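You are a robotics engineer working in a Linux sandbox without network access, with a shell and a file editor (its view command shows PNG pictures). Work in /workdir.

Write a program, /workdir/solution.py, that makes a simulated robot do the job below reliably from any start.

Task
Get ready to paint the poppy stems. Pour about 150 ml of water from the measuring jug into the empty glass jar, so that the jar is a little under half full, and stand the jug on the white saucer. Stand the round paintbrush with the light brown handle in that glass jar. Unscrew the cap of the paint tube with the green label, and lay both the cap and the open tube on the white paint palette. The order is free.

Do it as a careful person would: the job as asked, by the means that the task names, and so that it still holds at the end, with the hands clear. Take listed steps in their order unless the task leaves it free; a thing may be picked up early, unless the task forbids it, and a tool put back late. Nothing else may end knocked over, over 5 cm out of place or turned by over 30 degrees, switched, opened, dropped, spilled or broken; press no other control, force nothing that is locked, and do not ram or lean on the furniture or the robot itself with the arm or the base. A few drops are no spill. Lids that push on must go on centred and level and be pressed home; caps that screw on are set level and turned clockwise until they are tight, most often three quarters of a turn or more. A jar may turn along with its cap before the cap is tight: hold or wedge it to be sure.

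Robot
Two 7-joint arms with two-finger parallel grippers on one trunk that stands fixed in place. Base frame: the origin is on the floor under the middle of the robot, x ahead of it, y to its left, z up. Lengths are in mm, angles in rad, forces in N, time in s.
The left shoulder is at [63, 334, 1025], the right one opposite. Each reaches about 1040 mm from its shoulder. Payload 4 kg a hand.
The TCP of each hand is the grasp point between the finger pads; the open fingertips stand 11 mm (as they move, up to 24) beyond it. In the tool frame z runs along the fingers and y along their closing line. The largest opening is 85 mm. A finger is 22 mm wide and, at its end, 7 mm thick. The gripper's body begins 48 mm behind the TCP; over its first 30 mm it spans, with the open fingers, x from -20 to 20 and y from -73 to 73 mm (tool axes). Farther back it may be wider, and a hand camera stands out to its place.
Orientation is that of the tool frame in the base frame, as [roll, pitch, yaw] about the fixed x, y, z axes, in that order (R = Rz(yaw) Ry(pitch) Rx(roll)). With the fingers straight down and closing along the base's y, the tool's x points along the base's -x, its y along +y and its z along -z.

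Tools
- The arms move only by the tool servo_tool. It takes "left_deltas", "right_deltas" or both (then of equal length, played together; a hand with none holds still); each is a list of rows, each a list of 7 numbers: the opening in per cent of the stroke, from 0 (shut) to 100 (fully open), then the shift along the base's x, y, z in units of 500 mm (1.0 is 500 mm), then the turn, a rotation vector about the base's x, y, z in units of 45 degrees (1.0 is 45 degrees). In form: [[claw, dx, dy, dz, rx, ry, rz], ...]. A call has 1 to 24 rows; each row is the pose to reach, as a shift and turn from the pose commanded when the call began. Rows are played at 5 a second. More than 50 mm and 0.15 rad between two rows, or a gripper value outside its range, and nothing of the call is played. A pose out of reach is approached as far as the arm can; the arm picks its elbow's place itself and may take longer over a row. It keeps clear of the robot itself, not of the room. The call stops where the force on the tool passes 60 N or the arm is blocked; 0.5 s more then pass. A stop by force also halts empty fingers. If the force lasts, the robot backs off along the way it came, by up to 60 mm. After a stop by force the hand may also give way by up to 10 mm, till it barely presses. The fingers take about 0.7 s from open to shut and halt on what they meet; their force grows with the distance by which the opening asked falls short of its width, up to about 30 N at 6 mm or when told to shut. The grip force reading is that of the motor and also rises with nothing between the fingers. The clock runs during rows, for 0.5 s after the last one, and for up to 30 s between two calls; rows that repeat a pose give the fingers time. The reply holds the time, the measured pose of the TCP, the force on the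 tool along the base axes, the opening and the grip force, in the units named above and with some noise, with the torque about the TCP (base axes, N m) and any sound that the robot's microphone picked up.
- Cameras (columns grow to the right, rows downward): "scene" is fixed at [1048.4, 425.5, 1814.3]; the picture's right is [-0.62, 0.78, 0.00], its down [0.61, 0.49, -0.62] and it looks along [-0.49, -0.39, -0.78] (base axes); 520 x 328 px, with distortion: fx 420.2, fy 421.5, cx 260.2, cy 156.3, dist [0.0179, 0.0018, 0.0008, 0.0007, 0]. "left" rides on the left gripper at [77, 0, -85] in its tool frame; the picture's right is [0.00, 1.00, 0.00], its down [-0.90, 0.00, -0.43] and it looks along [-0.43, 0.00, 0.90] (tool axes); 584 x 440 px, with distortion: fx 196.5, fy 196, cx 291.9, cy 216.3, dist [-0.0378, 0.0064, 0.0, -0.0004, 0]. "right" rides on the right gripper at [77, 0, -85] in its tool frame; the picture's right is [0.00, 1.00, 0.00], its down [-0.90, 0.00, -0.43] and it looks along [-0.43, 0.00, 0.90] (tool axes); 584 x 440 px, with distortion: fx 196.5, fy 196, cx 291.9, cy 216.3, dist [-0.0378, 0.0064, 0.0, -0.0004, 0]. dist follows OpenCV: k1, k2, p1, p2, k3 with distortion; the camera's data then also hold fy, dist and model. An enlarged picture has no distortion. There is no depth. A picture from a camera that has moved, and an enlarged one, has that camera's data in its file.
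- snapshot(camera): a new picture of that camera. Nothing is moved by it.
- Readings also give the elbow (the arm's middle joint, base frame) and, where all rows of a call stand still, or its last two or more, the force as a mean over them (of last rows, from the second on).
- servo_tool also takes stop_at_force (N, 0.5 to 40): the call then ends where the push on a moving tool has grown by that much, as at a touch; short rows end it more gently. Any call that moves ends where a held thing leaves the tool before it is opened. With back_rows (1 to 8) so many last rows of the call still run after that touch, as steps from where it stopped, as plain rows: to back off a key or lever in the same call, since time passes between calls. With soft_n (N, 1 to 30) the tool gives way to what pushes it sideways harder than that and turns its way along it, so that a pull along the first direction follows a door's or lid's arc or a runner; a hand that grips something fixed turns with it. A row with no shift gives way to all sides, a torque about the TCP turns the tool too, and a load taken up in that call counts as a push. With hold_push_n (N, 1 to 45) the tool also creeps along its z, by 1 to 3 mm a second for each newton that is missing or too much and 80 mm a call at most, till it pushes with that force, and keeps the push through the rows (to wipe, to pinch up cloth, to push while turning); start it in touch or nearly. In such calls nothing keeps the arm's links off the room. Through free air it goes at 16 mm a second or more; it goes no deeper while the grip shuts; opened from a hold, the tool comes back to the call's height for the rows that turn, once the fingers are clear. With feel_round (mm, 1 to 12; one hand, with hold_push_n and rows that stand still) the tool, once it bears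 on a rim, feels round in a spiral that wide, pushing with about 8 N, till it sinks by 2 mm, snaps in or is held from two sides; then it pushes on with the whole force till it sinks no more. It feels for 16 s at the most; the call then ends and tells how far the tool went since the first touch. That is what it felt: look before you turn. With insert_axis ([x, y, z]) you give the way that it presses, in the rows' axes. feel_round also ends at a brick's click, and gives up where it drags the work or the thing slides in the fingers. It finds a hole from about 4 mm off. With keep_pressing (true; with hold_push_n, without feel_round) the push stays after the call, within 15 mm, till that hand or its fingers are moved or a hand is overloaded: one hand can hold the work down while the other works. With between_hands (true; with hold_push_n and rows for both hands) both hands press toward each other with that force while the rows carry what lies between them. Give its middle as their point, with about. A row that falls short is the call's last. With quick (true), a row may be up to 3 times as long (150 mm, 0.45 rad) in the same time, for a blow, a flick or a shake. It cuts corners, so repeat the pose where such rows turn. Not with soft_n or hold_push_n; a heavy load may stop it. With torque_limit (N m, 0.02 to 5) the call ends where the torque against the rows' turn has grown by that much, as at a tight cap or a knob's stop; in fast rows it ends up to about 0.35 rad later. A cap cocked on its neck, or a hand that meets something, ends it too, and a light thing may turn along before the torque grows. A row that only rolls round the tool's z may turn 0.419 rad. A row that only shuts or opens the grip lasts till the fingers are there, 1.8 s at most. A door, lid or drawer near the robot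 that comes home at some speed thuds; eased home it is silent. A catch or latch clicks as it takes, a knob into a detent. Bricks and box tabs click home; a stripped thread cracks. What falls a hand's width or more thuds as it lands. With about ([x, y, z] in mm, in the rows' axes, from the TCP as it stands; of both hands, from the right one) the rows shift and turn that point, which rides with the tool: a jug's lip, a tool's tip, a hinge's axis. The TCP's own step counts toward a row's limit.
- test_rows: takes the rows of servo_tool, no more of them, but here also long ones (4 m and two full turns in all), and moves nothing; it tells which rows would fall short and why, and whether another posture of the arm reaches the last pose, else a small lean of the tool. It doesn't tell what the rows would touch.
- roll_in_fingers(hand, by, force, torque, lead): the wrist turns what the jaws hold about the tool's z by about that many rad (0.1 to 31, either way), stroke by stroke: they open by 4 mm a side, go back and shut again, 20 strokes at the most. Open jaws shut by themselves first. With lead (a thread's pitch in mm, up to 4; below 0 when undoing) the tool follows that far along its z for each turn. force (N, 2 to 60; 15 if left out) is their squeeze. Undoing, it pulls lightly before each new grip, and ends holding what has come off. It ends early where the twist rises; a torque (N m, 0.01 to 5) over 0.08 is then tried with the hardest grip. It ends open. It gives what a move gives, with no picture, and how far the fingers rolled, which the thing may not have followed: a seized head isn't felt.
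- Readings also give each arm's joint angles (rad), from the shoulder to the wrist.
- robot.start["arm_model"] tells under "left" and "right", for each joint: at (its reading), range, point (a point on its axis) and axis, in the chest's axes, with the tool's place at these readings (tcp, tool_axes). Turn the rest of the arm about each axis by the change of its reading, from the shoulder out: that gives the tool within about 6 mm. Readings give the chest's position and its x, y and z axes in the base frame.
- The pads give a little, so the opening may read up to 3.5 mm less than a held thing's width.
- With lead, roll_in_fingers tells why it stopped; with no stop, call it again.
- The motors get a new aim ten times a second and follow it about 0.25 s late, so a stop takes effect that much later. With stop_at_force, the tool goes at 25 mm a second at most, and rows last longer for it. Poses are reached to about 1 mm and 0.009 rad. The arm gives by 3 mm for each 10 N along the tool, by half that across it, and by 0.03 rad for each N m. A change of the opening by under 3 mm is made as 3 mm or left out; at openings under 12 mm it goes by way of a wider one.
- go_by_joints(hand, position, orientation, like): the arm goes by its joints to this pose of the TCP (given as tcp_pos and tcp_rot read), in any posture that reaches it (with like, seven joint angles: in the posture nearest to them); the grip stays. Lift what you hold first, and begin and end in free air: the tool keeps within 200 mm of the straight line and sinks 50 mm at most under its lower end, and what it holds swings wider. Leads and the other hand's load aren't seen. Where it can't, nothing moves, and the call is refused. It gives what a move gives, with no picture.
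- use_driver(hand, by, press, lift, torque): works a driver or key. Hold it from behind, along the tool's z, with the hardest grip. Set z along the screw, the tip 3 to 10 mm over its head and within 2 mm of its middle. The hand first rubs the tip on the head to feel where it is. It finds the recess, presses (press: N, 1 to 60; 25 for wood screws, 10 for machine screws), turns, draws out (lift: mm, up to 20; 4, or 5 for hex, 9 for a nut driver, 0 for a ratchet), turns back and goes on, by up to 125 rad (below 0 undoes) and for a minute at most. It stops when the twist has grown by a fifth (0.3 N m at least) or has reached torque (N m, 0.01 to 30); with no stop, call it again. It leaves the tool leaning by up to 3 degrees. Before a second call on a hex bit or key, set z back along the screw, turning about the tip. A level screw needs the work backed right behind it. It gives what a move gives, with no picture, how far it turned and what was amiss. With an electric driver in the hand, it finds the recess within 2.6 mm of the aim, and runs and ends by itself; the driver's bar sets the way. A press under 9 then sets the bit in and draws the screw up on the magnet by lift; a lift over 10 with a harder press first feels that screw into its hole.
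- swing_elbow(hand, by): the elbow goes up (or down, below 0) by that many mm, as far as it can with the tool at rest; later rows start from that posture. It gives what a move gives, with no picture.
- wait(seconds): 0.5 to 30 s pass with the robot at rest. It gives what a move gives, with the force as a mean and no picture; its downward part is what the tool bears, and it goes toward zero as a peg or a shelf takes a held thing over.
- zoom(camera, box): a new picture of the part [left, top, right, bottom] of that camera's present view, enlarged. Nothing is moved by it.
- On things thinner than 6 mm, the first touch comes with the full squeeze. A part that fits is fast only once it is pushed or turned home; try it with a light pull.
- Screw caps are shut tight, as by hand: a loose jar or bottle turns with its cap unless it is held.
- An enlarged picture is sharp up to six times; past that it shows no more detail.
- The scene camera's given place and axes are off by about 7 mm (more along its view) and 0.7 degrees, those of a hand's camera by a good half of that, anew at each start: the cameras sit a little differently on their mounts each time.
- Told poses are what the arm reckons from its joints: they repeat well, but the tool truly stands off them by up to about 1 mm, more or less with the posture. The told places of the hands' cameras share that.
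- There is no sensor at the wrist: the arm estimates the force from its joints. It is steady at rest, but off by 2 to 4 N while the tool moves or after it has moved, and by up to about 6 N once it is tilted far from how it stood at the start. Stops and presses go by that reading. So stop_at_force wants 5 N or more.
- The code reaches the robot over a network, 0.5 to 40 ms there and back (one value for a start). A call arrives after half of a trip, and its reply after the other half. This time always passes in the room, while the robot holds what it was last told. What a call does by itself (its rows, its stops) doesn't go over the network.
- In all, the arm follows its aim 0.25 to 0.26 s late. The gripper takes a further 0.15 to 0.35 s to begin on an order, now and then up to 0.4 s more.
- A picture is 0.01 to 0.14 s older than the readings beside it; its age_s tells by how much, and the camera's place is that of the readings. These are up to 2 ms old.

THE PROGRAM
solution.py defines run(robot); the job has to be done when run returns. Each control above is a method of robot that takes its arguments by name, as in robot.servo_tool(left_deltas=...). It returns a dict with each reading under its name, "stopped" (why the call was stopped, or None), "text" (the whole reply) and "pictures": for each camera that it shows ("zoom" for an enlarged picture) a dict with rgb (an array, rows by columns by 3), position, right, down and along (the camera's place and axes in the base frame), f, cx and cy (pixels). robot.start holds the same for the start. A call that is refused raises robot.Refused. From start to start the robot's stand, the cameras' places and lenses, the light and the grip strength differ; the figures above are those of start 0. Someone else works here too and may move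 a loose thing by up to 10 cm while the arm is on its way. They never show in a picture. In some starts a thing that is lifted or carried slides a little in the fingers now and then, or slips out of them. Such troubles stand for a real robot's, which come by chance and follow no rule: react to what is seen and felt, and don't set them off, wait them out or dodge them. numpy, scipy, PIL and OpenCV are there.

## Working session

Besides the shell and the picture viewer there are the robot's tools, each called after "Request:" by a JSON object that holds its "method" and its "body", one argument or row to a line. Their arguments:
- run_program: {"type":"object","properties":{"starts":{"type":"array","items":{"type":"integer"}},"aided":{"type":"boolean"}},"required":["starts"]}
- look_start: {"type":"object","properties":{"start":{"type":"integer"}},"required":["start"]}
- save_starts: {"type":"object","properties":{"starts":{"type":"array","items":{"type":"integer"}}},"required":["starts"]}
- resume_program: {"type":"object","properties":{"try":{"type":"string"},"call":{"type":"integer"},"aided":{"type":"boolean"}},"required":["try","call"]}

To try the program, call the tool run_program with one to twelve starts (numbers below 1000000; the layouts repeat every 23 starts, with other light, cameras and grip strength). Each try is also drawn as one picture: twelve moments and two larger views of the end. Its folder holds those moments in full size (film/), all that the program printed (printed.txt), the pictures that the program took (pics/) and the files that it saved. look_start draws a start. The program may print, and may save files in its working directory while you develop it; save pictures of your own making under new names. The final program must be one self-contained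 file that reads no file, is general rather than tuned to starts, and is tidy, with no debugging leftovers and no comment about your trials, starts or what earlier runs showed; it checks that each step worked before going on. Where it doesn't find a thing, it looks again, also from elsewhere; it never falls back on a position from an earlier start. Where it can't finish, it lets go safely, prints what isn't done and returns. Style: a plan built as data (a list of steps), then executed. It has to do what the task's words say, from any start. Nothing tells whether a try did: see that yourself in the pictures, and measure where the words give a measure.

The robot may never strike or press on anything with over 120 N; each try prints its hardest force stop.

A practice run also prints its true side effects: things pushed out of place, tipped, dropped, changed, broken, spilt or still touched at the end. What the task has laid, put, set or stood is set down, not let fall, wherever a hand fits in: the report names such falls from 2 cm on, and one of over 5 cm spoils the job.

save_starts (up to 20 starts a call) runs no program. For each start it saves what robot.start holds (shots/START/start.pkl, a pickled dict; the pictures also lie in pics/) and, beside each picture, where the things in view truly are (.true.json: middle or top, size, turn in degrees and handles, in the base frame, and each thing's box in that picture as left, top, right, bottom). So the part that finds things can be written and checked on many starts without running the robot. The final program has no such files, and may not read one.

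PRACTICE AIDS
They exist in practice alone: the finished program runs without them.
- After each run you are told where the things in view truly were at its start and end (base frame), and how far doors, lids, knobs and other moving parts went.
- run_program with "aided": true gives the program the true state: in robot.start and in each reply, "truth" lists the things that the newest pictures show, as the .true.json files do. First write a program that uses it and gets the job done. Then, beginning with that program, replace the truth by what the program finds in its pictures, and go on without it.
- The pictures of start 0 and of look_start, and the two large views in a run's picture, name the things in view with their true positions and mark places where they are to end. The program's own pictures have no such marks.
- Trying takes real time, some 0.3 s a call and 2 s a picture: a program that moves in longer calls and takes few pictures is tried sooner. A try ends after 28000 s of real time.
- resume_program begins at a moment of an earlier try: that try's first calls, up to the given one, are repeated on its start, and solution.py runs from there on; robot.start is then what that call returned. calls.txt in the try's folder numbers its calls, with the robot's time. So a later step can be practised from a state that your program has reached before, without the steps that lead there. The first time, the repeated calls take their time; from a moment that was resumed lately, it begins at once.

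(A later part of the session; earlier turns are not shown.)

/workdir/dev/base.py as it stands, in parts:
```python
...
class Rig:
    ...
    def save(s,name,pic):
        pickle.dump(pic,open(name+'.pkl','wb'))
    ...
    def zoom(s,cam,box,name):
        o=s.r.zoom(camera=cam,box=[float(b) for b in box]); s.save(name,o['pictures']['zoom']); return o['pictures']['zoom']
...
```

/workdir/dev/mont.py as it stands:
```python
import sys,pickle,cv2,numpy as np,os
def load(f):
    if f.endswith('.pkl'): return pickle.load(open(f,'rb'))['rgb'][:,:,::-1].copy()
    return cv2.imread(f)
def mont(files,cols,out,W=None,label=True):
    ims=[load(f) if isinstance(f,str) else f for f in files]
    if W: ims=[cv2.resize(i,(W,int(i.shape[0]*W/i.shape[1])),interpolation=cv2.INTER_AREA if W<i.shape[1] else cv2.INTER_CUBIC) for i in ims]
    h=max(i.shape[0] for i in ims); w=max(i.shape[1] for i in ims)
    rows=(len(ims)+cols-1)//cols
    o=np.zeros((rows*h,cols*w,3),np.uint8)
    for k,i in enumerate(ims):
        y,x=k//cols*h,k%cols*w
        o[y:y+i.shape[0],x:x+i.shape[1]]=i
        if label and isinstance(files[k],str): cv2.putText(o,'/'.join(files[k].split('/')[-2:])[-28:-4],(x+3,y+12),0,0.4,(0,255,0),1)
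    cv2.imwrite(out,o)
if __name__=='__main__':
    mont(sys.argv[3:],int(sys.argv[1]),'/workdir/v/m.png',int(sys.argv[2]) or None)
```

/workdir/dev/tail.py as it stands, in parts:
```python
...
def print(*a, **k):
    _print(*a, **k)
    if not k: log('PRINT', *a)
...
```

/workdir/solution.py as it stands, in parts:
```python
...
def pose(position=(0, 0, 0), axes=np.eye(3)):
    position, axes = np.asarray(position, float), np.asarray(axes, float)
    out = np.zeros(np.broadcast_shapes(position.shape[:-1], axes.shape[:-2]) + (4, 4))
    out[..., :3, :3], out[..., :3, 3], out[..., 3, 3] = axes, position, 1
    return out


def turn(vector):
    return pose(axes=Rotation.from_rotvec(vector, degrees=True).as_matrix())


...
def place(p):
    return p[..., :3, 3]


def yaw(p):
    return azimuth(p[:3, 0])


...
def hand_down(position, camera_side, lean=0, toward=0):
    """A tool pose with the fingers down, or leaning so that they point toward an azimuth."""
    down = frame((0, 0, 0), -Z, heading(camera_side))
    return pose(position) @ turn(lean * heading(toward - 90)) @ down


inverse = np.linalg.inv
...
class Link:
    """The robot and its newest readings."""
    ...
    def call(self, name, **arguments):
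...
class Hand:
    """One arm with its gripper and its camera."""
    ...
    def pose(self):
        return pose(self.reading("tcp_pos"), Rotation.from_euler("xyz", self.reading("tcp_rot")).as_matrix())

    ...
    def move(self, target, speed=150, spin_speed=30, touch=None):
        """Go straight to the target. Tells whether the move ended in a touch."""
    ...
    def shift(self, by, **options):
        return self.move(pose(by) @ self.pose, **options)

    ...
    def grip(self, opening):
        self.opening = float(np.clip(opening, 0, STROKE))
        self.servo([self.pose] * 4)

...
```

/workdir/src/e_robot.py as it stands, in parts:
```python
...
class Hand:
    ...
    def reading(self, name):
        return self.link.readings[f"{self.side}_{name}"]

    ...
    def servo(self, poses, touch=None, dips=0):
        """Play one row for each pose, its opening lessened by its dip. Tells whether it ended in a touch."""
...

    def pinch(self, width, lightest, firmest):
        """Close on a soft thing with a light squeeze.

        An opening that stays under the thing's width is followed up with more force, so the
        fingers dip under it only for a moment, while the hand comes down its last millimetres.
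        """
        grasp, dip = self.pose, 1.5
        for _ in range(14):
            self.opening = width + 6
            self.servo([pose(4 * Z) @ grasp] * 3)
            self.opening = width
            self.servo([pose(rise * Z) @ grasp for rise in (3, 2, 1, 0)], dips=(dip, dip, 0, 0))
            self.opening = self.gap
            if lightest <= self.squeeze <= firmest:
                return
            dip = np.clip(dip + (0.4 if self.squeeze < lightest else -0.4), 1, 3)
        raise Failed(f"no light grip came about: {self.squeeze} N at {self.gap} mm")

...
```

View /workdir/v/crimp.png

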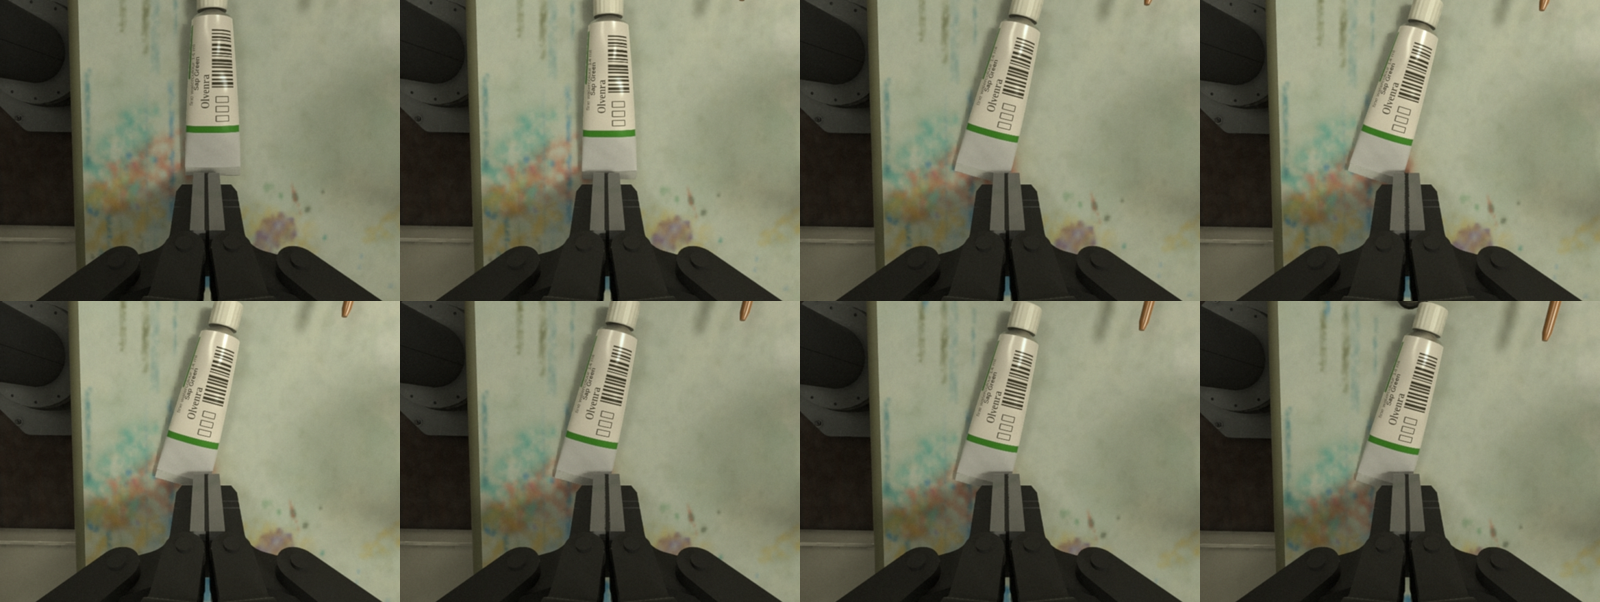

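```bash
cd /workdir && cat > dev/x_crimp.py <<'E'


def run(robot):
    link = Link(robot); out = open('log.txt', 'w')
    h = Hand.__new__(Hand); h.link, h.side = link, 'right'; h.opening = h.gap
    def truth():
        t = [t for t in link.call('zoom', camera='right', box=[150, 120, 430, 331])['truth'] if t['name'] == 'sap green paint tube'][0]
        return t['centre'], t['size'], t['yaw'], t['tilt']
    h.shift(25 * Z)
    for along in ALONG:
        c, _, y, _ = truth()
        at = pose([c[0], c[1], 0]) @ turn((y + 90) * Z)
        h.grip(34); h.move(at @ hand_down((along, 0, 790), 0), speed=60)
        h.shift(-25 * Z, speed=10, touch=6); h.shift(0.8 * Z)
        try:
            h.grip(ASK); h.grip(ASK)
        except Failed as e: print(e, file=out)
        print(along, h.gap, h.squeeze, place(h.pose), truth(), file=out, flush=True)
        h.grip(34); h.shift(20 * Z)
E
(cat src/*.py; echo "ASK=0; ALONG=[-47,-45,-43,-41,-38]"; cat dev/x_crimp.py) > solution.py; python3 -m py_compile solution.py
```

```text
(no output)
```

Request:
{"method": "resume_program", "body": {
  "try": "063_start511111",
  "call": 98,
  "aided": true
}}

```text
start 511111: the program ran to its end; ended at 300 s after 51 calls; force stops 0; side effects: tube green broken; picture: runs/080_start511111/film.png
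truly, at the start (base frame, mm): measuring jug middle [530.0, -295.0, 822.0], turned -90.0 degrees; glass jar middle [590.0, -160.0, 802.0], turned -90.0 degrees; saucer middle [730.0, -410.0, 760.0], turned -90.0 degrees; round paintbrush middle [528.0, -26.0, 769.0], turned 168.0 degrees; sap green paint tube middle [461.0, -143.0, 757.0], turned 1.0 degrees; paint palette middle [467.0, 366.0, 765.0], turned -84.0 degrees; poppy page middle [539.0, 69.0, 765.0], turned to -0.0 degrees (shut 0.0, open 160.0); sketchbook middle [533.0, 80.0, 761.0], turned -61.0 degrees; tube cap middle [460.0, -104.0, 759.0], turned 1.0 degrees
truly, at the end (base frame, mm): measuring jug middle [722.0, -399.0, 834.0], turned 131.0 degrees; glass jar middle [590.0, -160.0, 802.0], turned -90.0 degrees; saucer middle [731.0, -410.0, 760.0], turned -91.0 degrees; round paintbrush middle [528.0, -26.0, 769.0], turned 168.0 degrees; sap green paint tube middle [460.0, -142.0, 757.0], turned -4.0 degrees; paint palette middle [467.0, 366.0, 765.0], turned -84.0 degrees; tube cap middle [462.0, -104.0, 759.0], turned -4.0 degrees; poppy study card middle [700.0, -230.0, 750.0], turned -86.0 degrees; poppy page middle [539.0, 69.0, 765.0], turned to -0.0 degrees (shut 0.0, open 160.0); sketchbook middle [533.0, 80.0, 761.0], turned -61.0 degrees; palette lid middle [466.0, 362.0, 754.0], turned -84.0 degrees; blank watercolour card middle [830.0, -240.0, 750.0], turned -93.0 degrees; deep yellow paint tube middle [757.0, 77.0, 755.0], turned -75.0 degrees; lemon yellow paint tube middle [752.0, 94.0, 757.0], turned -80.0 degrees; pencil sketch middle [514.0, 641.0, 750.0], its own corners [[397.0, 780.0, 751.0], [422.0, 484.0, 750.0], [631.0, 502.0, 750.0], [606.0, 798.0, 750.0]], 100%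 lying open; bamboo slats middle [871.0, -100.0, 757.0], turned to 115.5 degrees (shut 115.0, open 0.0)
truly, parts that move: poppy page turns from 0 (shut) to 160 (open) degrees: -0 at the start, -0 to -0 on the way, -0 at the end; bamboo slats turns from 115 (shut) to 0 (open) degrees: 115.5 at the start, 115.5 to 115.5 on the way, 115.5 at the end
```

```bash
cd /workdir && cp dev/final_v2.py solution.py; cat runs/080_start511111/log.txt; python3 - <<'E'
from PIL import Image
import glob
f=sorted(glob.glob('runs/080_start511111/pics/*zoom.png'))[-9::2]
o=Image.new('RGB',(1600,241))
for i,x in enumerate(f): o.paste(Image.open(x).convert('RGB').resize((320,241)),(320*i,0))
o.save('v/crimp.png')
E
```

```text
-47 11.9 42.7 [ 462.  -189.8  774.7] ([461.0, -142.0, 757.0], [25.0, 17.0, 77.0], 0.0, 87)
-45 11.9 42.9 [ 461.4 -186.8  774.7] ([461.0, -142.0, 757.0], [25.0, 17.0, 77.0], -1.0, 87)
-43 11.9 42.7 [ 460.5 -184.8  774.5] ([461.0, -142.0, 757.0], [25.0, 17.0, 77.0], -1.0, 87)
-41 11.9 43.2 [ 458.8 -182.2  774.5] ([460.0, -142.0, 757.0], [25.0, 17.0, 77.0], -3.0, 87)
-38 11.9 43.3 [ 458.3 -179.9  774.6] ([460.0, -142.0, 757.0], [25.0, 17.0, 77.0], -3.0, 87)
```

View /workdir/v/crimp.png

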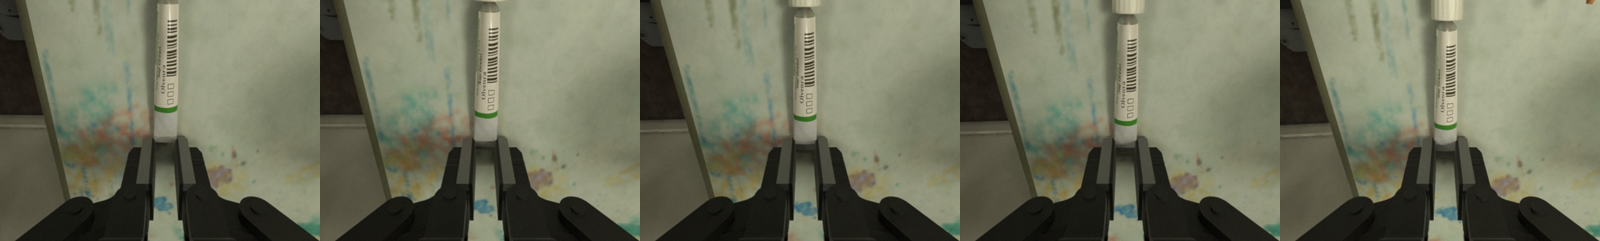

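```bash
cd /workdir && for d in 023 024 025 026 029 030 031; do echo "== $d: $(grep -h '^PROTO' runs/${d}_start11/solution.py | cut -c1-150)"; cut -c1-330 runs/${d}_start11/log.txt 2>/dev/null | head -26; done | cut -c1-330 | head -120
```

```text
== 023: 
['stopped', 'text', 'taken', 'pictures']
18 1.50:19.6/5.3 2.60:19.6/5.2 3.60:19.6/5.4 4.70:19.6/5.1 5.80:19.6/5.7 6.90:19.6/5.5 8.00:19.6/5.0 9.00:19.6/5.2 10.10:19.6/5.8 11.20:19.6/5.8 12.30:19.6/5.3 13.30:19.6/5.5 14.40:19.6/5.3 15.50:19.6/5.5 16.60:19.6/5.2 17.60:19.6/5.2 18.70:19.6/5.4 19.80:19.6/5.3 20.90:19.6/5.2 22.00:19.6/5.2 23.00:19.6/4.9 24.10:19.6/5.9 25.20
== 024: PROTO=[(26,17)]*8+[(30,17)]*8+[(23,17)]*8
26>17 1.1s 19.6/10.4 19.6/10.0
26>17 1.1s 19.6/8.4 19.6/8.4
26>17 1.1s 19.6/8.4 19.6/8.1
26>17 1.1s 19.6/8.2 19.6/8.6
26>17 1.1s 19.6/8.1 19.6/9.2
26>17 1.1s 19.6/8.2 19.6/8.7
26>17 1.2s 19.6/8.6 19.6/7.8
26>17 1.3s 19.6/8.6 19.6/8.2
30>17 1.1s 19.6/8.3 19.6/8.3
30>17 1.1s 19.6/8.2 19.6/8.3
30>17 1.1s 19.6/8.3 19.6/8.0
30>17 1.1s 19.6/7.9 19.6/8.1
30>17 1.1s 19.6/8.1 19.6/7.9
30>17 1.1s 19.6/8.4 19.6/8.0
30>17 1.1s 19.6/8.1 19.6/8.3
30>17 1.1s 19.6/8.4 19.6/8.2
23>17 1.1s 19.6/8.4 19.6/8.5
23>17 1.0s 19.6/8.3 19.6/8.5
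23>17 1.1s 19.6/8.4 19.6/8.1
23>17 1.1s 19.6/8.1 19.6/8.7
23>17 0.9s 19.6/8.2 19.6/8.2
23>17 1.1s 19.6/8.3 19.6/8.1
23>17 1.1s 19.6/8.5 19.6/8.5
23>17 1.1s 19.6/8.8 19.6/8.6
== 025: PROTO=[(26,17.5)]*8+[(17,17.5),(17,18),(26,17),(17,18.5),(26,17),(17,19),(26,16),(16,19),(26,16),(16,18.5)]+[(26,18)]*8+[(26,18.5)]*8+[(26,19)]*8
26>17.5 1.1s 19.6/7.2 19.6/7.0
26>17.5 1.1s 19.6/8.2 19.6/8.2
26>17.5 1.1s 19.6/7.8 19.6/8.7
26>17.5 1.1s 19.6/8.1 19.6/8.6
26>17.5 1.1s 19.6/8.4 19.6/8.2
26>17.5 1.1s 19.6/8.1 19.6/8.2
26>17.5 0.9s 19.6/8.3 19.6/7.7
26>17.5 1.1s 19.6/8.7 19.6/8.2
17>17.5 0.7s 19.6/8.3 19.6/8.3
17>18 0.7s 19.6/8.2 19.6/8.3
26>17 1.1s 19.6/11.0 19.6/10.5
17>18.5 0.7s 19.6/10.3 19.6/10.5
26>17 1.1s 19.6/8.5 19.6/8.3
17>19 0.7s 19.6/8.8 19.6/8.4
26>16 1.1s 19.2/11.4 19.2/11.5
16>19 0.7s 19.2/11.6 19.2/11.3
26>16 1.1s 19.2/11.8 19.2/11.7
16>18.5 0.8s 19.2/11.0 19.2/11.4
26>18 1.3s 15.9/29.2 18.5/0.1
== 026: PROTO=[(56,w,6) for w in (48.8,48.4,48,47.5,47,46.5,46,45,44,43,40)]
56>48.8: | 0.9s 49.2/0 49.2/0 | 1.1s 49.2/0 49.2/0 | 1.1s 49.2/0 49.2/0 | 1.1s 49.2/0 49.2/0 | 1.2s 49.2/0 49.2/0 | 1.1s 49.2/0 49.2/0
56>48.4: | 1.1s 48.8/2 48.8/2 | 1.1s 48.8/0 48.8/0 | 1.1s 48.8/0 48.8/0 | 0.9s 48.8/0 48.8/0 | 1.1s 48.8/0 48.8/0 | 0.9s 48.8/0 48.8/0
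56>48: | 1.1s 48.8/4 48.8/4 | 0.9s 48.8/4 48.8/4 | 1.1s 48.8/4 48.8/4 | 1.0s 48.8/4 48.8/4 | 0.9s 48.8/4 48.8/4 | 1.1s 48.8/4 48.8/4
56>47.5: | 1.3s 48.8/20 48.8/20 | 1.9s 48.8/20 48.8/21 | 1.8s 48.8/20 48.8/20 | 1.7s 48.8/20 48.8/20 | 1.4s 48.8/20 48.8/21 | 1.1s 48.8/21 48.8/20
56>47: | 1.9s 48.8/20 48.8/21 | 1.6s 48.8/20 48.8/20 | 1.9s 48.8/20 48.8/20 | 1.3s 48.8/20 48.8/20 | 1.1s 48.8/21 48.8/20 | 1.6s 48.8/20 48.8/20
56>46.5: | 1.3s 48.8/21 48.8/21 | 1.3s 48.8/21 48.8/20 | 1.9s 48.8/20 48.8/20 | 2.2s 48.8/20 48.8/21 | 1.1s 48.8/16 48.8/21 | 1.5s 48.8/21 48.8/21
56>46: | 1.8s 48.8/20 48.8/20 | 1.7s 48.8/20 48.8/20 | 2.0s 48.8/21 48.8/20 | 1.8s 48.8/20 48.8/20 | 1.8s 48.8/20 48.8/20 | 1.8s 48.8/20 48.8/20
56>45: | 1.9s 48.8/21 48.8/20 | 1.1s 48.8/21 48.8/21 | 1.1s 48.8/21 48.8/20 | 1.1s 48.8/20 48.8/20 | 1.1s 48.8/21 48.8/20 | 1.1s 48.8/20 48.8/20
56>44: | 1.3s 48.8/25 48.8/24 | 1.2s 48.8/25 48.8/25 | 1.3s 48.8/25 48.8/24 | 1.2s 48.8/24 48.8/24 | 1.1s 48.8/25 48.8/25 | 1.1s 48.8/25 48.8/24
56>43: | 1.8s 48.8/25 48.8/25 | 1.8s 48.8/25 48.8/25 | 2.2s 48.8/25 48.8/25 | 1.7s 48.8/25 48.8/25 | 1.7s 48.8/25 48.8/25 | 2.0s 48.8/25 48.8/25
56>40: | 1.3s 48.8/41 48.8/41 | 1.2s 48.8/34 48.8/34 | 1.3s 48.8/34 48.8/33 | 1.1s 48.8/33 48.8/42 | 1.3s 48.8/34 48.8/34 | 1.3s 48.8/34 48.8/41
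== 029: PROTO=[(26,[18,19.2],6),(26,[18,18,19.4,19.4],6),(26,[18,17.3],6),(26,[18.5,17.4],6)]
26>[18, 19.2]: | 1.4s 20.0/1.7 20.0/1.7 | 1.4s 20.0/0.1 20.0/0.6 | 1.4s 20.0/3.3 20.0/2.9 | 1.4s 20.0/0.9 20.0/0.8 | 1.4s 20.0/3.2 20.0/2.7 | 1.4s 20.0/3.9 20.0/3.9
26>[18, 18, 19.4, 19.4]: | 1.4s 20.0/3.8 20.0/3.9 | 1.3s 20.0/4.1 20.0/4.8 | 1.3s 20.0/4.5 20.0/4.4 | 1.3s 20.0/4.1 20.0/4.0 | 1.3s 20.0/4.1 20.0/4.3 | 1.3s 20.0/2.8 20.0/3.0
26>[18, 17.3]: | 1.4s 20.0/7.2 20.0/6.7 | 1.4s 20.0/7.8 20.0/8.0 | 1.4s 20.0/7.9 20.0/8.1 | 1.4s 20.0/8.3 20.0/8.4 | 1.4s 20.0/8.0 20.0/8.3 | 0.9s 20.0/8.0 20.0/7.4
26>[18.5, 17.4]: | 0.9s 20.0/8.6 20.0/8.6 | 1.0s 20.0/7.8 20.0/8.2 | 1.4s 20.0/8.3 20.0/8.4 | 0.9s 20.0/8.3 20.0/8.3 | 0.9s 20.0/8.1 20.0/7.9 | 0.9s 20.0/8.5 20.0/8.2
== 030: PROTO=[(26,[18,18,20,20],12),(26,[18,18,18,20],8),(26,[17.5,17.5,20,20],8),(26,[18,18,20.5,20.5],6),(26,[18.5,18.5,20,20],6)]
26>[18, 18, 20, 20]: | 20.0/4.2 20.0/3.9 | 20.0/3.6 20.0/4.1 | 20.0/0.1 20.0/0.0 | 20.0/0.3 20.0/0.2 | 20.0/5.7 20.0/5.8 | 20.0/4.3 20.0/4.6 | 20.0/4.0 20.0/4.1 | 20.0/4.2 20.0/3.6 | 20.0/3.6 20.0/3.9 | 20.0/3.6 20.0/4.3 | 20.4/0.0 20.4/0.0 | 20.0/5.0 20.0/4.9
26>[18, 18, 18, 20]: | 19.6/9.3 19.6/10.5 | 20.0/5.4 20.0/5.8 | 19.6/9.6 19.6/10.0 | 20.0/5.6 20.0/5.5 | 19.6/9.2 19.6/9.8 | 19.6/5.3 19.6/5.6 | 19.6/9.8 19.6/9.7 | 19.6/5.1 19.6/5.1
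26>[17.5, 17.5, 20, 20]: | 19.6/6.7 19.6/7.3 | 19.6/7.9 19.6/8.5 | 19.6/5.0 19.6/5.2 | 19.6/7.2 19.6/6.8 | 19.6/4.8 19.6/4.7 | 19.6/7.4 19.6/8.2 | 19.6/7.5 19.6/7.7 | 19.6/8.6 19.6/8.5
26>[18, 18, 20.5, 20.5]: | 19.6/5.3 19.6/5.1 | 20.0/4.4 20.0/4.2 | 20.0/4.6 20.0/3.3 | 20.0/4.3 20.0/4.0 | 20.7/0.1 20.7/0.1 | 20.4/0.0 20.4/0.1
26>[18.5, 18.5, 20, 20]: | 20.0/4.5 20.0/4.4 | 20.0/3.9 20.0/3.7 | 20.0/3.8 20.0/4.0 | 20.0/3.8 20.0/3.2 | 20.0/3.8 20.0/3.9 | 20.0/4.1 20.0/3.8
== 031: PROTO=[(1.0,[18.5,18.5,20,20],10),(2,[18.5,18.5,20,20],6),(0.5,[18.5,18.5,20,20],6)]
1.0>[18.5, 18.5, 20, 20]: | 1.3s 19.6/4.1 19.6/4.2 | 1.3s 19.6/4.5 19.6/4.3 | 1.8s 20.0/0.1 20.0/0.1 | 1.8s 20.0/0.5 20.0/0.5 | 1.3s 20.0/2.9 20.0/2.7 | 1.3s 19.6/4.0 19.6/3.7 | 1.3s 19.6/4.5 19.6/3.6 | 1.3s 19.6/4.6 19.6/4.5 | 1.3s 19.6/4.8 19.6/4.4 | 1.3s 19.6/4.4 19.6/4.8 [460.9, -133.9, 779.9]
2>[18.5, 18.5, 20, 20]: | 1.8s 20.0/0.1 20.0/0.2 | 1.3s 19.6/5.5 19.6/4.8 | 1.3s 20.0/1.1 20.0/0.5 | 1.3s 20.0/1.3 20.0/0.8 | 1.3s 20.0/3.1 20.0/2.3 | 1.4s 19.6/4.0 19.6/3.9 [461.6, -133.7, 779.5]
0.5>[18.5, 18.5, 20, 20]: | 1.7s 20.0/4.0 20.0/4.0 | 1.7s 20.0/4.3 20.0/3.9 | 1.7s 20.0/4.2 20.0/3.9 | 1.7s 20.0/3.8 20.0/4.1 | 1.8s 20.0/4.1 20.0/3.8 | 1.7s 20.0/4.8 20.0/3.7 [461.7, -134.2, 779.6]
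```

```bash
cd /workdir && sed -n 104,135p runs/055_start79135/calls.txt | awk '{if(p)printf "%s:%s(%.1f) ",$1,$4,$2-p; p=$2}'; echo; head -3 runs/055_start79135/printed.txt; cat dev/lib.py | head -60; cat src/d_calib.py | sed -n 1,90p
```

```text
105:go_by_joints(3.9) 106:zoom(0.0) 107:servo_tool(2.1) 108:go_by_joints(5.3) 109:servo_tool(1.8) 110:zoom(0.0) 111:servo_tool(1.4) 112:servo_tool(2.0) 113:servo_tool(2.6) 114:servo_tool(1.0) 115:servo_tool(1.1) 116:servo_tool(2.2) 117:servo_tool(1.2) 118:servo_tool(1.8) 119:servo_tool(1.2) 120:servo_tool(1.9) 121:servo_tool(1.1) 122:servo_tool(1.9) 123:servo_tool(1.1) 124:servo_tool(1.9) 125:servo_tool(1.1) 126:servo_tool(1.8) 127:servo_tool(1.2) 128:servo_tool(1.3) 129:servo_tool(1.1) 130:servo_tool(1.9) 131:servo_tool(1.1) 132:servo_tool(1.8) 133:servo_tool(1.2) 134:servo_tool(1.8) 135:servo_tool(1.1) 
take_jug: the jug has slid down in the fingers
take_tube: no light grip came about: 0.1 N at 20.4 mm
take_tube: no light grip came about: 0.0 N at 20.0 mm
import glob,pickle,sys,time,json
sys.path.insert(0,'/workdir/dev')
from mont import mont
for f in sorted(glob.glob('/workdir/src/*.py')): exec(compile(open(f).read(),f,'exec'))
np.set_printoptions(precision=2,suppress=True,linewidth=200)
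def LV(f,err=np.zeros(6)):
    p=pickle.load(open(f,'rb')); t=p['tcp']; v=View(p,pose(*t) if isinstance(t,tuple) else t,np.array(err)); v.rgb=p['rgb']; v.truth={t['name']:t for t in (p.get('truth') or [])[::-1]}; v.pic=p; return v
def stretch(im,lo=.5,hi=99.5):
    a,b=np.percentile(im[im.sum(-1)>0],[lo,hi]); return np.clip((im-a)/(b-a)*255,0,255).astype(np.uint8)
def rect(v,T,ur,vr,s,g=None):
    us=np.arange(ur[0],ur[1],1/s); vs=np.arange(vr[1],vr[0],-1/s)
    P=place(T)+us[None,:,None]*T[:3,0]+vs[:,None,None]*T[:3,1]
    im=stretch(cv2.remap(v.rgb[:,:,::-1],v.project(P).astype(np.float32),None,cv2.INTER_CUBIC))
    if g:
        ov=im.copy()
        for u in range(int(np.ceil(ur[0]/g))*g,int(ur[1]),g):
            x=int(round((u-ur[0])*s)); cv2.line(ov,(x,0),(x,9999),(255,255,0),1)
            for i in(im,ov): cv2.putText(i,str(u),(x+2,10),0,0.35,(0,0,255),1)
        for u in range(int(np.ceil(vr[0]/g))*g,int(vr[1]),g):
            y=int(round((vr[1]-u)*s)); cv2.line(ov,(0,y),(9999,y),(255,255,0),1)
            for i in(im,ov): cv2.putText(i,str(u),(2,y-2),0,0.35,(0,0,255),1)
        im=cv2.addWeighted(im,0.75,ov,0.25,0)
    return im
def draw(v,P,scale=1,col=(0,255,0),im=None):
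    if im is None: im=cv2.resize(stretch(v.rgb[:,:,::-1]),None,fx=scale,fy=scale,interpolation=cv2.INTER_CUBIC)
    for u,w in v.project(np.reshape(P,(-1,3))):
        u,w=int(round((u+.5)*scale-.5)),int(round((w+.5)*scale-.5))
        if 0<=u<im.shape[1] and 0<=w<im.shape[0]: im[w:w+2,u:u+2]=col
    return im
def LD(f):
    p=pickle.load(open(f,'rb')); v=View(p,p['tcp'],p['err']); v.rgb=p['rgb']; v.pic=p; v.at=p['at']; v.table=p['table']; v.truth=p['known']; v.name=f.split('/')[-1][:-4]; return v
def G(run,pat): return sorted(glob.glob(f'/workdir/runs/{run}/{pat}.pkl'))
def sheet(files,cols=4,w=440,out='/workdir/v/m.png',f=None):
    ims=[]
    for x in files:
        v=LD(x); im=f(v) if f else stretch(v.rgb[:,:,::-1])
        im=cv2.resize(im,(w,int(w*.753)),interpolation=cv2.INTER_AREA); cv2.putText(im,x.split('/')[-2][4:]+' '+v.name,(3,12),0,.42,(0,0,255),1); ims.append(im)
    while len(ims)%cols: ims.append(ims[0]*0)
    cv2.imwrite(out,np.vstack([np.hstack(ims[i:i+cols]) for i in range(0,len(ims),cols)]))


# ---------------------------------------------------------------- camera calibration

def match_texture(views, centre, step=0.9, patch=13, reach=26):
    """The pixels (marks x views x 2, NaN where unseen) of marks on and near the table top."""
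    points = grid(centre, 270, step)
    edge = patch + reach
    maps, valid = [], []
    for view in views:
        grey = view.sample(points)[..., 0]
        seen = np.isfinite(grey)
        grey = np.where(seen, grey, np.nanmedian(grey))
        maps.append(cv2.GaussianBlur(grey, (0, 0), 0.8) - cv2.GaussianBlur(grey, (0, 0), 6))
        valid.append(cv2.erode(seen.astype(np.uint8), np.ones((31, 31))))
    shared = np.pad((np.sum(valid, 0) >= 3)[edge:-edge, edge:-edge], edge)
    marks = []
    for first, own in enumerate(maps):
        corners = cv2.goodFeaturesToTrack(own.clip(-0.15, 0.15), 120, 0.01, 16,
                                          mask=valid[first] * shared, blockSize=11)
        for x, y in [] if corners is None else corners[:, 0].astype(int):
            template = own[y - patch:y + patch + 1, x - patch:x + patch + 1]
            mark = np.full((len(views), 2), np.nan)
            for k, other in enumerate(maps):
                window = other[y - edge:y + edge + 1, x - edge:x + edge + 1]
                shift = peak(cv2.matchTemplate(window, template, cv2.TM_CCOEFF_NORMED))
                if shift is not None and valid[k][y + int(shift[1]), x + int(shift[0])]:
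                    mark[k] = views[k].project(points[y, x] + np.r_[shift * step, 0])
            if np.isfinite(mark[:, 0]).sum() >= 3:
                marks.append(mark)
    return np.array(marks).reshape(-1, len(views), 2)


def peak(match):
    """How far a clear, sharp peak lies from the middle of a correlation map, or None."""
    j, i = np.unravel_index(match.argmax(), match.shape)
    if match[j, i] < 0.8 or min(i, j) == 0 or max(i, j) == len(match) - 1:
        return None
    c = match[j - 1:j + 2, i - 1:i + 2]
    slope = np.array([c[1, 2] - c[1, 0], c[2, 1] - c[0, 1]]) / 2
    twist = (c[0, 0] + c[2, 2] - c[0, 2] - c[2, 0]) / 4
    bend = np.array([[c[1, 0] + c[1, 2] - 2 * c[1, 1], twist],
                     [twist, c[0, 1] + c[2, 1] - 2 * c[1, 1]]])
    if np.linalg.eigvalsh(bend)[1] > -0.01:
        return None
    return np.array([i, j]) - len(match) // 2 - np.linalg.solve(bend, slope)


def triangulate(views, marks):
    """Where the marks are, and by how much their rays miss them."""
    seen = np.isfinite(marks[..., 0])
    rays = np.stack([v.rays(np.nan_to_num(marks[:, k])) for k, v in enumerate(views)], 1)
    origins = np.array([place(v.camera) for v in views])
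    across = (np.eye(3) - rays[..., None] * rays[..., None, :]) * seen[..., None, None]
    points = np.linalg.solve(across.sum(1), np.einsum("nkij,kj->ni", across, origins)[..., None])[..., 0]
    misses = np.einsum("nkij,nkj->nki", across, points[:, None] - origins)
    return points, misses.reshape(len(marks), -1)


def calibrate(views, centre):
    """How the camera that took these views truly sits on its hand, and the table's height."""
    marks = match_texture(views, centre)
    if len(marks) < 30:
        raise Failed("too little of the table is in view")

    def misses(error):
        for view in views:
            view.correct(error)
        return triangulate(views, marks)[1]

    error = np.zeros(6)
    for scale in (4, 2, 1, 0.5, 0.4, 0.4):
        weights = 1 / np.hypot(1, np.linalg.norm(misses(error), axis=1, keepdims=True) / scale) ** 2
        error = least_squares(lambda e: np.r_[(misses(e) * weights).ravel(), e * np.repeat([0.02, 0.1], 3)],
                              error, max_nfev=3).x
    good = np.linalg.norm(misses(error), axis=1) < 1.2
    if good.sum() < 20:
        raise Failed("the views of the table don't agree")
    heights = np.sort(triangulate(views, marks)[0][good, 2])
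    crowd = (abs(heights[:, None] - heights) < 1.5).sum(1)
    lowest = heights[crowd >= crowd.max() / 3][0]
    return error, float(np.median(heights[abs(heights - lowest - 1) < 2.5]))
```

```bash
cd /workdir && python3 - <<'E'
import re
p='src/e_robot.py'; s=open(p).read()
s=s.replace('''    def pinch(self, width, lightest, firmest):
''','''    def centre(self, width):
        """Push a loose thing of this width to the middle between the open fingers."""
        middle, play = self.pose, (self.gap - width) / 2
        for side in (play, -play, 0):
            self.move(middle @ pose(side * Y), speed=15)

    def pinch(self, width, lightest, firmest):
''')
open(p,'w').write(s)
E
cat > dev/x_cen.py <<'E'


def run(robot):
    link = Link(robot); out = open('log.txt', 'w'); rng = np.random.default_rng(SEED)
    h = Hand.__new__(Hand); h.link, h.side = link, 'right'; h.opening = h.gap
    def go(poses, asks):
        h.opening = 0
        try: h.servo(poses, dips=[-a for a in asks])
        except Failed as e: print('#', e, file=out)
    def truth():
        t = [t for t in link.call('zoom', camera='right', box=[200, 200, 380, 336])['truth'] if t['name'] == 'sap green paint tube'][0]
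        return pose([*t['centre'][:2], 0]) @ turn([0, 0, t['yaw']]), t
    T, t = truth(); rel = inverse(T) @ pose(-BIAS * X) @ h.pose; x0 = t['centre'][0]; k = zeros = 0; base = T @ rel
    for _ in range(ROUNDS):
      for name in PROTO:
        if k % 4 == 0: T, t = truth(); base = T @ rel
        k += 1
        off = rng.uniform(*OFF) * (1 if base[0, 3] < x0 else -1)
        twist = rng.uniform(0, 3) * (1 if yaw(T) < 1 else -1)
        base = pose(off * base[:3, 1] * np.sign(base[0, 1])) @ base
        grasp = pose(place(base)) @ turn(twist * Z) @ pose(axes=base[:3, :3])
        go([pose(Z) @ h.pose] * 3 + [grasp] * 2, [32] * 5); h.opening = 32
        h.centre(20.5); grasp = h.pose
        go([pose(4 * Z) @ grasp] * 3, [26] * 3); t0 = link.readings['t']
        go([pose(z * Z) @ grasp for z in (3, 2, 1, 0)], name)
        dt = link.readings['t'] - t0
        print(name, f"{dt:.1f}s {h.gap}/{h.squeeze} {off:.1f} {h.reading('force')[2]} {t['centre']} {t['yaw']}", file=out, flush=True)
        if dt > 0.2 * len(name) + 1.15 or h.squeeze > 9: print('# long', k, name, round(dt, 1), h.gap, h.squeeze, file=out, flush=True)
        zeros = zeros + 1 if h.squeeze < 0.6 else 0
        if zeros >= 9:
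            print('STOP', k, t['centre'], file=out, flush=True); return
E
(cat src/*.py; echo "SEED=4; BIAS=2.4; OFF=(2,4); ROUNDS=400; PROTO=[[18.5,18.5,20,20]]"; cat dev/x_cen.py) > solution.py; python3 -m py_compile solution.py
```

```text
(no output)
```

Request:
{"method": "resume_program", "body": {
  "try": "063_start511111",
  "call": 98,
  "aided": true
}}

```text
start 511111: the program ran to its end; ended at 319 s after 64 calls; force stops 0; side effects: tube green broken; picture: runs/081_start511111/film.png
truly, at the start (base frame, mm): measuring jug middle [530.0, -295.0, 822.0], turned -90.0 degrees; glass jar middle [590.0, -160.0, 802.0], turned -90.0 degrees; saucer middle [730.0, -410.0, 760.0], turned -90.0 degrees; round paintbrush middle [528.0, -26.0, 769.0], turned 168.0 degrees; sap green paint tube middle [461.0, -143.0, 757.0], turned 1.0 degrees; paint palette middle [467.0, 366.0, 765.0], turned -84.0 degrees; poppy page middle [539.0, 69.0, 765.0], turned to -0.0 degrees (shut 0.0, open 160.0); sketchbook middle [533.0, 80.0, 761.0], turned -61.0 degrees; tube cap middle [460.0, -104.0, 759.0], turned 1.0 degrees
truly, at the end (base frame, mm): measuring jug middle [722.0, -399.0, 834.0], turned 131.0 degrees; glass jar middle [590.0, -160.0, 802.0], turned -90.0 degrees; saucer middle [731.0, -410.0, 760.0], turned -91.0 degrees; round paintbrush middle [528.0, -26.0, 769.0], turned 168.0 degrees; sap green paint tube middle [461.0, -142.0, 757.0], turned 1.0 degrees; paint palette middle [467.0, 366.0, 765.0], turned -84.0 degrees; tube cap middle [460.0, -104.0, 759.0], turned 1.0 degrees; poppy page middle [539.0, 69.0, 765.0], turned to -0.0 degrees (shut 0.0, open 160.0); sketchbook middle [533.0, 80.0, 761.0],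 turned -61.0 degrees; poppy study card middle [700.0, -230.0, 750.0], turned -86.0 degrees; palette lid middle [466.0, 362.0, 754.0], turned -84.0 degrees; deep yellow paint tube middle [757.0, 77.0, 755.0], turned -75.0 degrees; lemon yellow paint tube middle [752.0, 94.0, 757.0], turned -80.0 degrees; blank watercolour card middle [830.0, -240.0, 750.0], turned -93.0 degrees; tube cap middle [754.0, 133.0, 760.0], turned 97.0 degrees; violet paint tube middle [712.0, 175.0, 760.0], turned 6.0 degrees
truly, parts that move: poppy page turns from 0 (shut) to 160 (open) degrees: -0 at the start, -0 to -0 on the way, -0 at the end
```

```bash
cd /workdir && cp dev/final_v2.py solution.py; cat runs/081_start511111/log.txt; sed -n 98,125p runs/081_start511111/calls.txt | awk '{if(p)printf "%s:%s(%.1f) ",$1,$4,$2-p; p=$2}'
```

```text
[18.5, 18.5, 20, 20] 1.9s 20.1/1.4 3.9 2.4 [461.0, -143.0, 757.0] 1.0
[18.5, 18.5, 20, 20] 2.2s 19.5/0.1 -4.0 0.4 [461.0, -143.0, 757.0] 1.0
# long 2 [18.5, 18.5, 20, 20] 2.2 19.5 0.1
[18.5, 18.5, 20, 20] 1.3s 18.8/0.1 3.2 1.1 [461.0, -143.0, 757.0] 1.0
[18.5, 18.5, 20, 20] 1.3s 18.8/0.2 -3.6 2.4 [461.0, -143.0, 757.0] 1.0
[18.5, 18.5, 20, 20] 1.3s 18.8/0.1 3.7 0.5 [460.0, -142.0, 757.0] 1.0
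[18.5, 18.5, 20, 20] 1.9s 20.5/0.0 -3.8 1.1 [460.0, -142.0, 757.0] 1.0
[18.5, 18.5, 20, 20] 1.3s 18.5/0.0 2.9 3.8 [460.0, -142.0, 757.0] 1.0
[18.5, 18.5, 20, 20] 1.7s 18.5/0.1 -4.0 0.3 [460.0, -142.0, 757.0] 1.0
[18.5, 18.5, 20, 20] 1.7s 18.5/0.1 3.9 0.6 [460.0, -142.0, 757.0] 0.0
[18.5, 18.5, 20, 20] 1.3s 18.5/0.1 -2.4 1.3 [460.0, -142.0, 757.0] 0.0
STOP 10 [460.0, -142.0, 757.0]
99:zoom(0.0) 100:zoom(0.1) 101:servo_tool(1.5) 102:servo_tool(1.1) 103:servo_tool(1.5) 104:servo_tool(1.1) 105:servo_tool(1.1) 106:servo_tool(1.9) 107:servo_tool(1.5) 108:servo_tool(1.1) 109:servo_tool(1.5) 110:servo_tool(1.1) 111:servo_tool(1.1) 112:servo_tool(2.2) 113:servo_tool(1.5) 114:servo_tool(1.1) 115:servo_tool(1.6) 116:servo_tool(1.1) 117:servo_tool(1.1) 118:servo_tool(1.3) 119:servo_tool(1.5) 120:servo_tool(1.1) 121:servo_tool(1.5) 122:servo_tool(1.4) 123:servo_tool(1.1) 124:servo_tool(1.3) 125:zoom(0.0) 
```

```bash
cd /workdir && python3 - <<'E'
p='src/e_robot.py'; s=open(p).read()
a=s.index('    def centre(self, width):'); b=s.index('    def pinch(')
open(p,'w').write(s[:a]+s[b:])
s=open('dev/x_cen.py').read()
s=s.replace("        h.centre(20.5); grasp = h.pose\n","        grasp = h.pose\n")
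s=s.replace("        go([pose(z * Z) @ grasp for z in (3, 2, 1, 0)], name)\n","        old = np.linalg.norm(place(grasp) + 3 * Z - place(h.pose)); top = h.pose\n        go([pose(-z * Z) @ top for z in (1, 2, 3, 4)] if k > OLD else [pose(z * Z) @ grasp for z in (3, 2, 1, 0)], name if k > OLD else [19.3, 19.3, 20, 20])\n")
s=s.replace("{h.squeeze} {off:.1f}","{h.squeeze} {old:.2f} {off:.1f}")
open('dev/x_step.py','w').write(s)
E
(cat src/*.py; echo "SEED=4; BIAS=2.4; OFF=(2,4); OLD=80; ROUNDS=600; PROTO=[[18.5,18.5,20,20]]"; cat dev/x_step.py) > solution.py; python3 -m py_compile solution.py; cat src/*.py | diff - dev/final_v2.py && echo same
```

```text
same
```

Request:
{"method": "resume_program", "body": {
  "try": "063_start511111",
  "call": 98,
  "aided": true
}}

```text
start 511111: the program ran to its end; ended at 2678 s after 1951 calls; force stops 0; side effects: tube green is still touched; picture: runs/082_start511111/film.png
truly, at the start (base frame, mm): measuring jug middle [530.0, -295.0, 822.0], turned -90.0 degrees; glass jar middle [590.0, -160.0, 802.0], turned -90.0 degrees; saucer middle [730.0, -410.0, 760.0], turned -90.0 degrees; round paintbrush middle [528.0, -26.0, 769.0], turned 168.0 degrees; sap green paint tube middle [461.0, -143.0, 757.0], turned 1.0 degrees; paint palette middle [467.0, 366.0, 765.0], turned -84.0 degrees; poppy page middle [539.0, 69.0, 765.0], turned to -0.0 degrees (shut 0.0, open 160.0); sketchbook middle [533.0, 80.0, 761.0], turned -61.0 degrees; tube cap middle [460.0, -104.0, 759.0], turned 1.0 degrees
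truly, at the end (base frame, mm): measuring jug middle [722.0, -399.0, 834.0], turned 131.0 degrees; glass jar middle [590.0, -160.0, 802.0], turned -90.0 degrees; saucer middle [731.0, -410.0, 760.0], turned -91.0 degrees; round paintbrush middle [528.0, -25.0, 770.0], turned 168.0 degrees; sap green paint tube middle [459.0, -133.0, 757.0], turned 0.0 degrees; paint palette middle [467.0, 366.0, 765.0], turned -84.0 degrees; tube cap middle [459.0, -94.0, 759.0], turned 1.0 degrees; poppy page middle [539.0, 70.0, 765.0], turned to -0.0 degrees (shut 0.0, open 160.0); sketchbook middle [533.0, 81.0, 761.0], turned -61.0 degrees; poppy study card middle [700.0, -230.0, 750.0], turned -86.0 degrees; palette lid middle [466.0, 362.0, 754.0], turned -84.0 degrees; deep yellow paint tube middle [757.0, 77.0, 755.0], turned -75.0 degrees; lemon yellow paint tube middle [752.0, 94.0, 757.0], turned -80.0 degrees; blank watercolour card middle [830.0, -240.0, 750.0], turned -93.0 degrees; tube cap middle [754.0, 133.0, 760.0], turned 97.0 degrees; violet paint tube middle [712.0, 175.0, 760.0], turned 6.0 degrees
truly, parts that move: poppy page turns from 0 (shut) to 160 (open) degrees: -0 at the start, -0 to -0 on the way, -0 at the end
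```

```bash
cd /workdir && cp dev/final_v2.py solution.py; grep '^#' runs/082_start511111/log.txt; python3 - <<'E'
import re,numpy as np,collections
R=np.array([[float(x) for x in re.findall(r'-?[\d.]+',l.split(']',1)[1])][:5] for l in open('runs/082_start511111/log.txt') if l[0]=='['])
for name,S in (('old rows, harmless dip',R[:80]),('1 mm rows',R[80:])):
    print(name,len(S))
    for lo,hi in ((0,.5),(.5,.6),(.6,.8),(.8,9)):
        Q=S[(S[:,3]>=lo)&(S[:,3]<hi)]
        print('  first shift (old way)',lo,hi,'n',len(Q),'long',int((Q[:,0]>1.55).sum()),'long with >3 N',int(((Q[:,0]>1.55)&(Q[:,2]>3)).sum()))
    print('  gaps',sorted(collections.Counter(S[:,1]).items())); print('  F',np.histogram(S[:,2],[0,1,2,3,3.9,5,6.2,8,10,99])[0], 'max dt',S[:,0].max())
E
```

```text
old rows, harmless dip 80
  first shift (old way) 0 0.5 n 14 long 7 long with >3 N 1
  first shift (old way) 0.5 0.6 n 6 long 4 long with >3 N 1
  first shift (old way) 0.6 0.8 n 4 long 3 long with >3 N 1
  first shift (old way) 0.8 9 n 56 long 14 long with >3 N 3
  gaps [(np.float64(19.5), 8), (np.float64(20.1), 66), (np.float64(20.5), 6)]
  F [14 25 18 20  3  0  0  0  0] max dt 1.8
1 mm rows 520
  first shift (old way) 0 0.5 n 164 long 21 long with >3 N 0
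  first shift (old way) 0.5 0.6 n 42 long 9 long with >3 N 0
  first shift (old way) 0.6 0.8 n 68 long 6 long with >3 N 0
  first shift (old way) 0.8 9 n 246 long 35 long with >3 N 1
  gaps [(np.float64(19.5), 54), (np.float64(20.1), 429), (np.float64(20.5), 37)]
  F [100  11  28 132 210  37   2   0   0] max dt 1.9
```

```bash
cd /workdir && python3 - <<'E'
p='src/e_robot.py'; s=open(p).read()
old='''        An opening that stays under the thing's width is followed up with more force, so the
        fingers dip under it only for a moment, while the hand comes down its last millimetres.
'''
new='''        An opening that stays under the thing's width is followed up with more force, so the
        fingers dip under it only for a moment. Meanwhile the hand sinks by a full millimetre
        in every row, because a row that only shuts would last longer.
'''
assert old in s; s=s.replace(old,new)
old="self.servo([pose(rise * Z) @ grasp for rise in (3, 2, 1, 0)], dips=(dip, dip, 0, 0))"
assert old in s; s=s.replace(old,"self.servo([pose(-drop * Z) @ self.pose for drop in (1, 2, 3, 4)], dips=(dip, dip, 0, 0))")
open(p,'w').write(s)
E
cat runs/063_start411112/printed.txt; sed -n 66,100p runs/063_start411112/calls.txt | awk '{if(p)printf "%s:%s(%.1f) ",$1,$4,$2-p; p=$2}'; echo; for d in runs/055* runs/063*; do echo "$d: $(grep -v 'All done' $d/printed.txt | cut -c1-70 | sort | uniq -c | tr '\n' ';' | cut -c1-260)"; done
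```

```text
stand_jug: stopped in row 14 (right hand): the held thing left the tool
take_jug: the measuring jug was not found
take_jug: the measuring jug is no longer where it was
take_jug: the measuring jug is no longer where it was
take_jug: the measuring jug is no longer where it was
take_jug: the measuring jug is no longer where it was
Not done: the jug stands on the saucer
67:zoom(0.2) 68:servo_tool(2.6) 69:wait(3.0) 70:servo_tool(1.6) 71:wait(2.0) 72:zoom(0.0) 73:zoom(0.1) 74:servo_tool(5.5) 75:servo_tool(1.9) 76:servo_tool(1.6) 77:go_by_joints(7.1) 78:zoom(0.0) 79:servo_tool(6.2) 80:servo_tool(3.3) 81:servo_tool(1.7) 82:servo_tool(1.2) 83:go_by_joints(6.7) 84:zoom(0.0) 85:go_by_joints(2.8) 86:zoom(0.0) 87:go_by_joints(1.5) 88:zoom(0.0) 89:go_by_joints(2.2) 90:zoom(0.0) 91:go_by_joints(2.1) 92:zoom(0.0) 93:go_by_joints(2.1) 94:zoom(0.0) 95:go_by_joints(4.6) 96:zoom(0.1) 97:go_by_joints(4.5) 98:zoom(0.0) 99:go_by_joints(15.0) 100:zoom(0.0) 
runs/055_start102468: 
runs/055_start13579: 
runs/055_start213579: 
runs/055_start24680: 
runs/055_start324680: 
runs/055_start35791: 
runs/055_start46802: 
runs/055_start57913: 
runs/055_start68024: 
runs/055_start79135:       1 Not done: the green tube is open; the cap is on the palette; the open ;      1 take_jug: the jug has slid down in the fingers;      2 take_tube: no light grip came about: 0.0 N at 20.0 mm;      3 take_tube: no light grip came about: 0.1 N at 20.4 mm;  
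runs/055_start80246: 
runs/055_start91357: 
runs/063_start400001: 
runs/063_start411112:       1 Not done: the jug stands on the saucer;      1 stand_jug: stopped in row 14 (right hand): the held thing left the too;      4 take_jug: the measuring jug is no longer where it was;      1 take_jug: the measuring jug was not found;
runs/063_start422223: 
runs/063_start433334: 
runs/063_start444445: 
runs/063_start455556: 
runs/063_start466667: 
runs/063_start477778: 
runs/063_start488889: 
runs/063_start500000: 
runs/063_start511111:       1 Not done: the green tube is open; the cap is on the palette; the open ;      2 take_tube: no light grip came about: 0.0 N at 19.5 mm;      1 take_tube: no light grip came about: 0.0 N at 20.1 mm;      2 take_tube: no light grip came about: 0.1 N at 20.
runs/063_start522222: 
```

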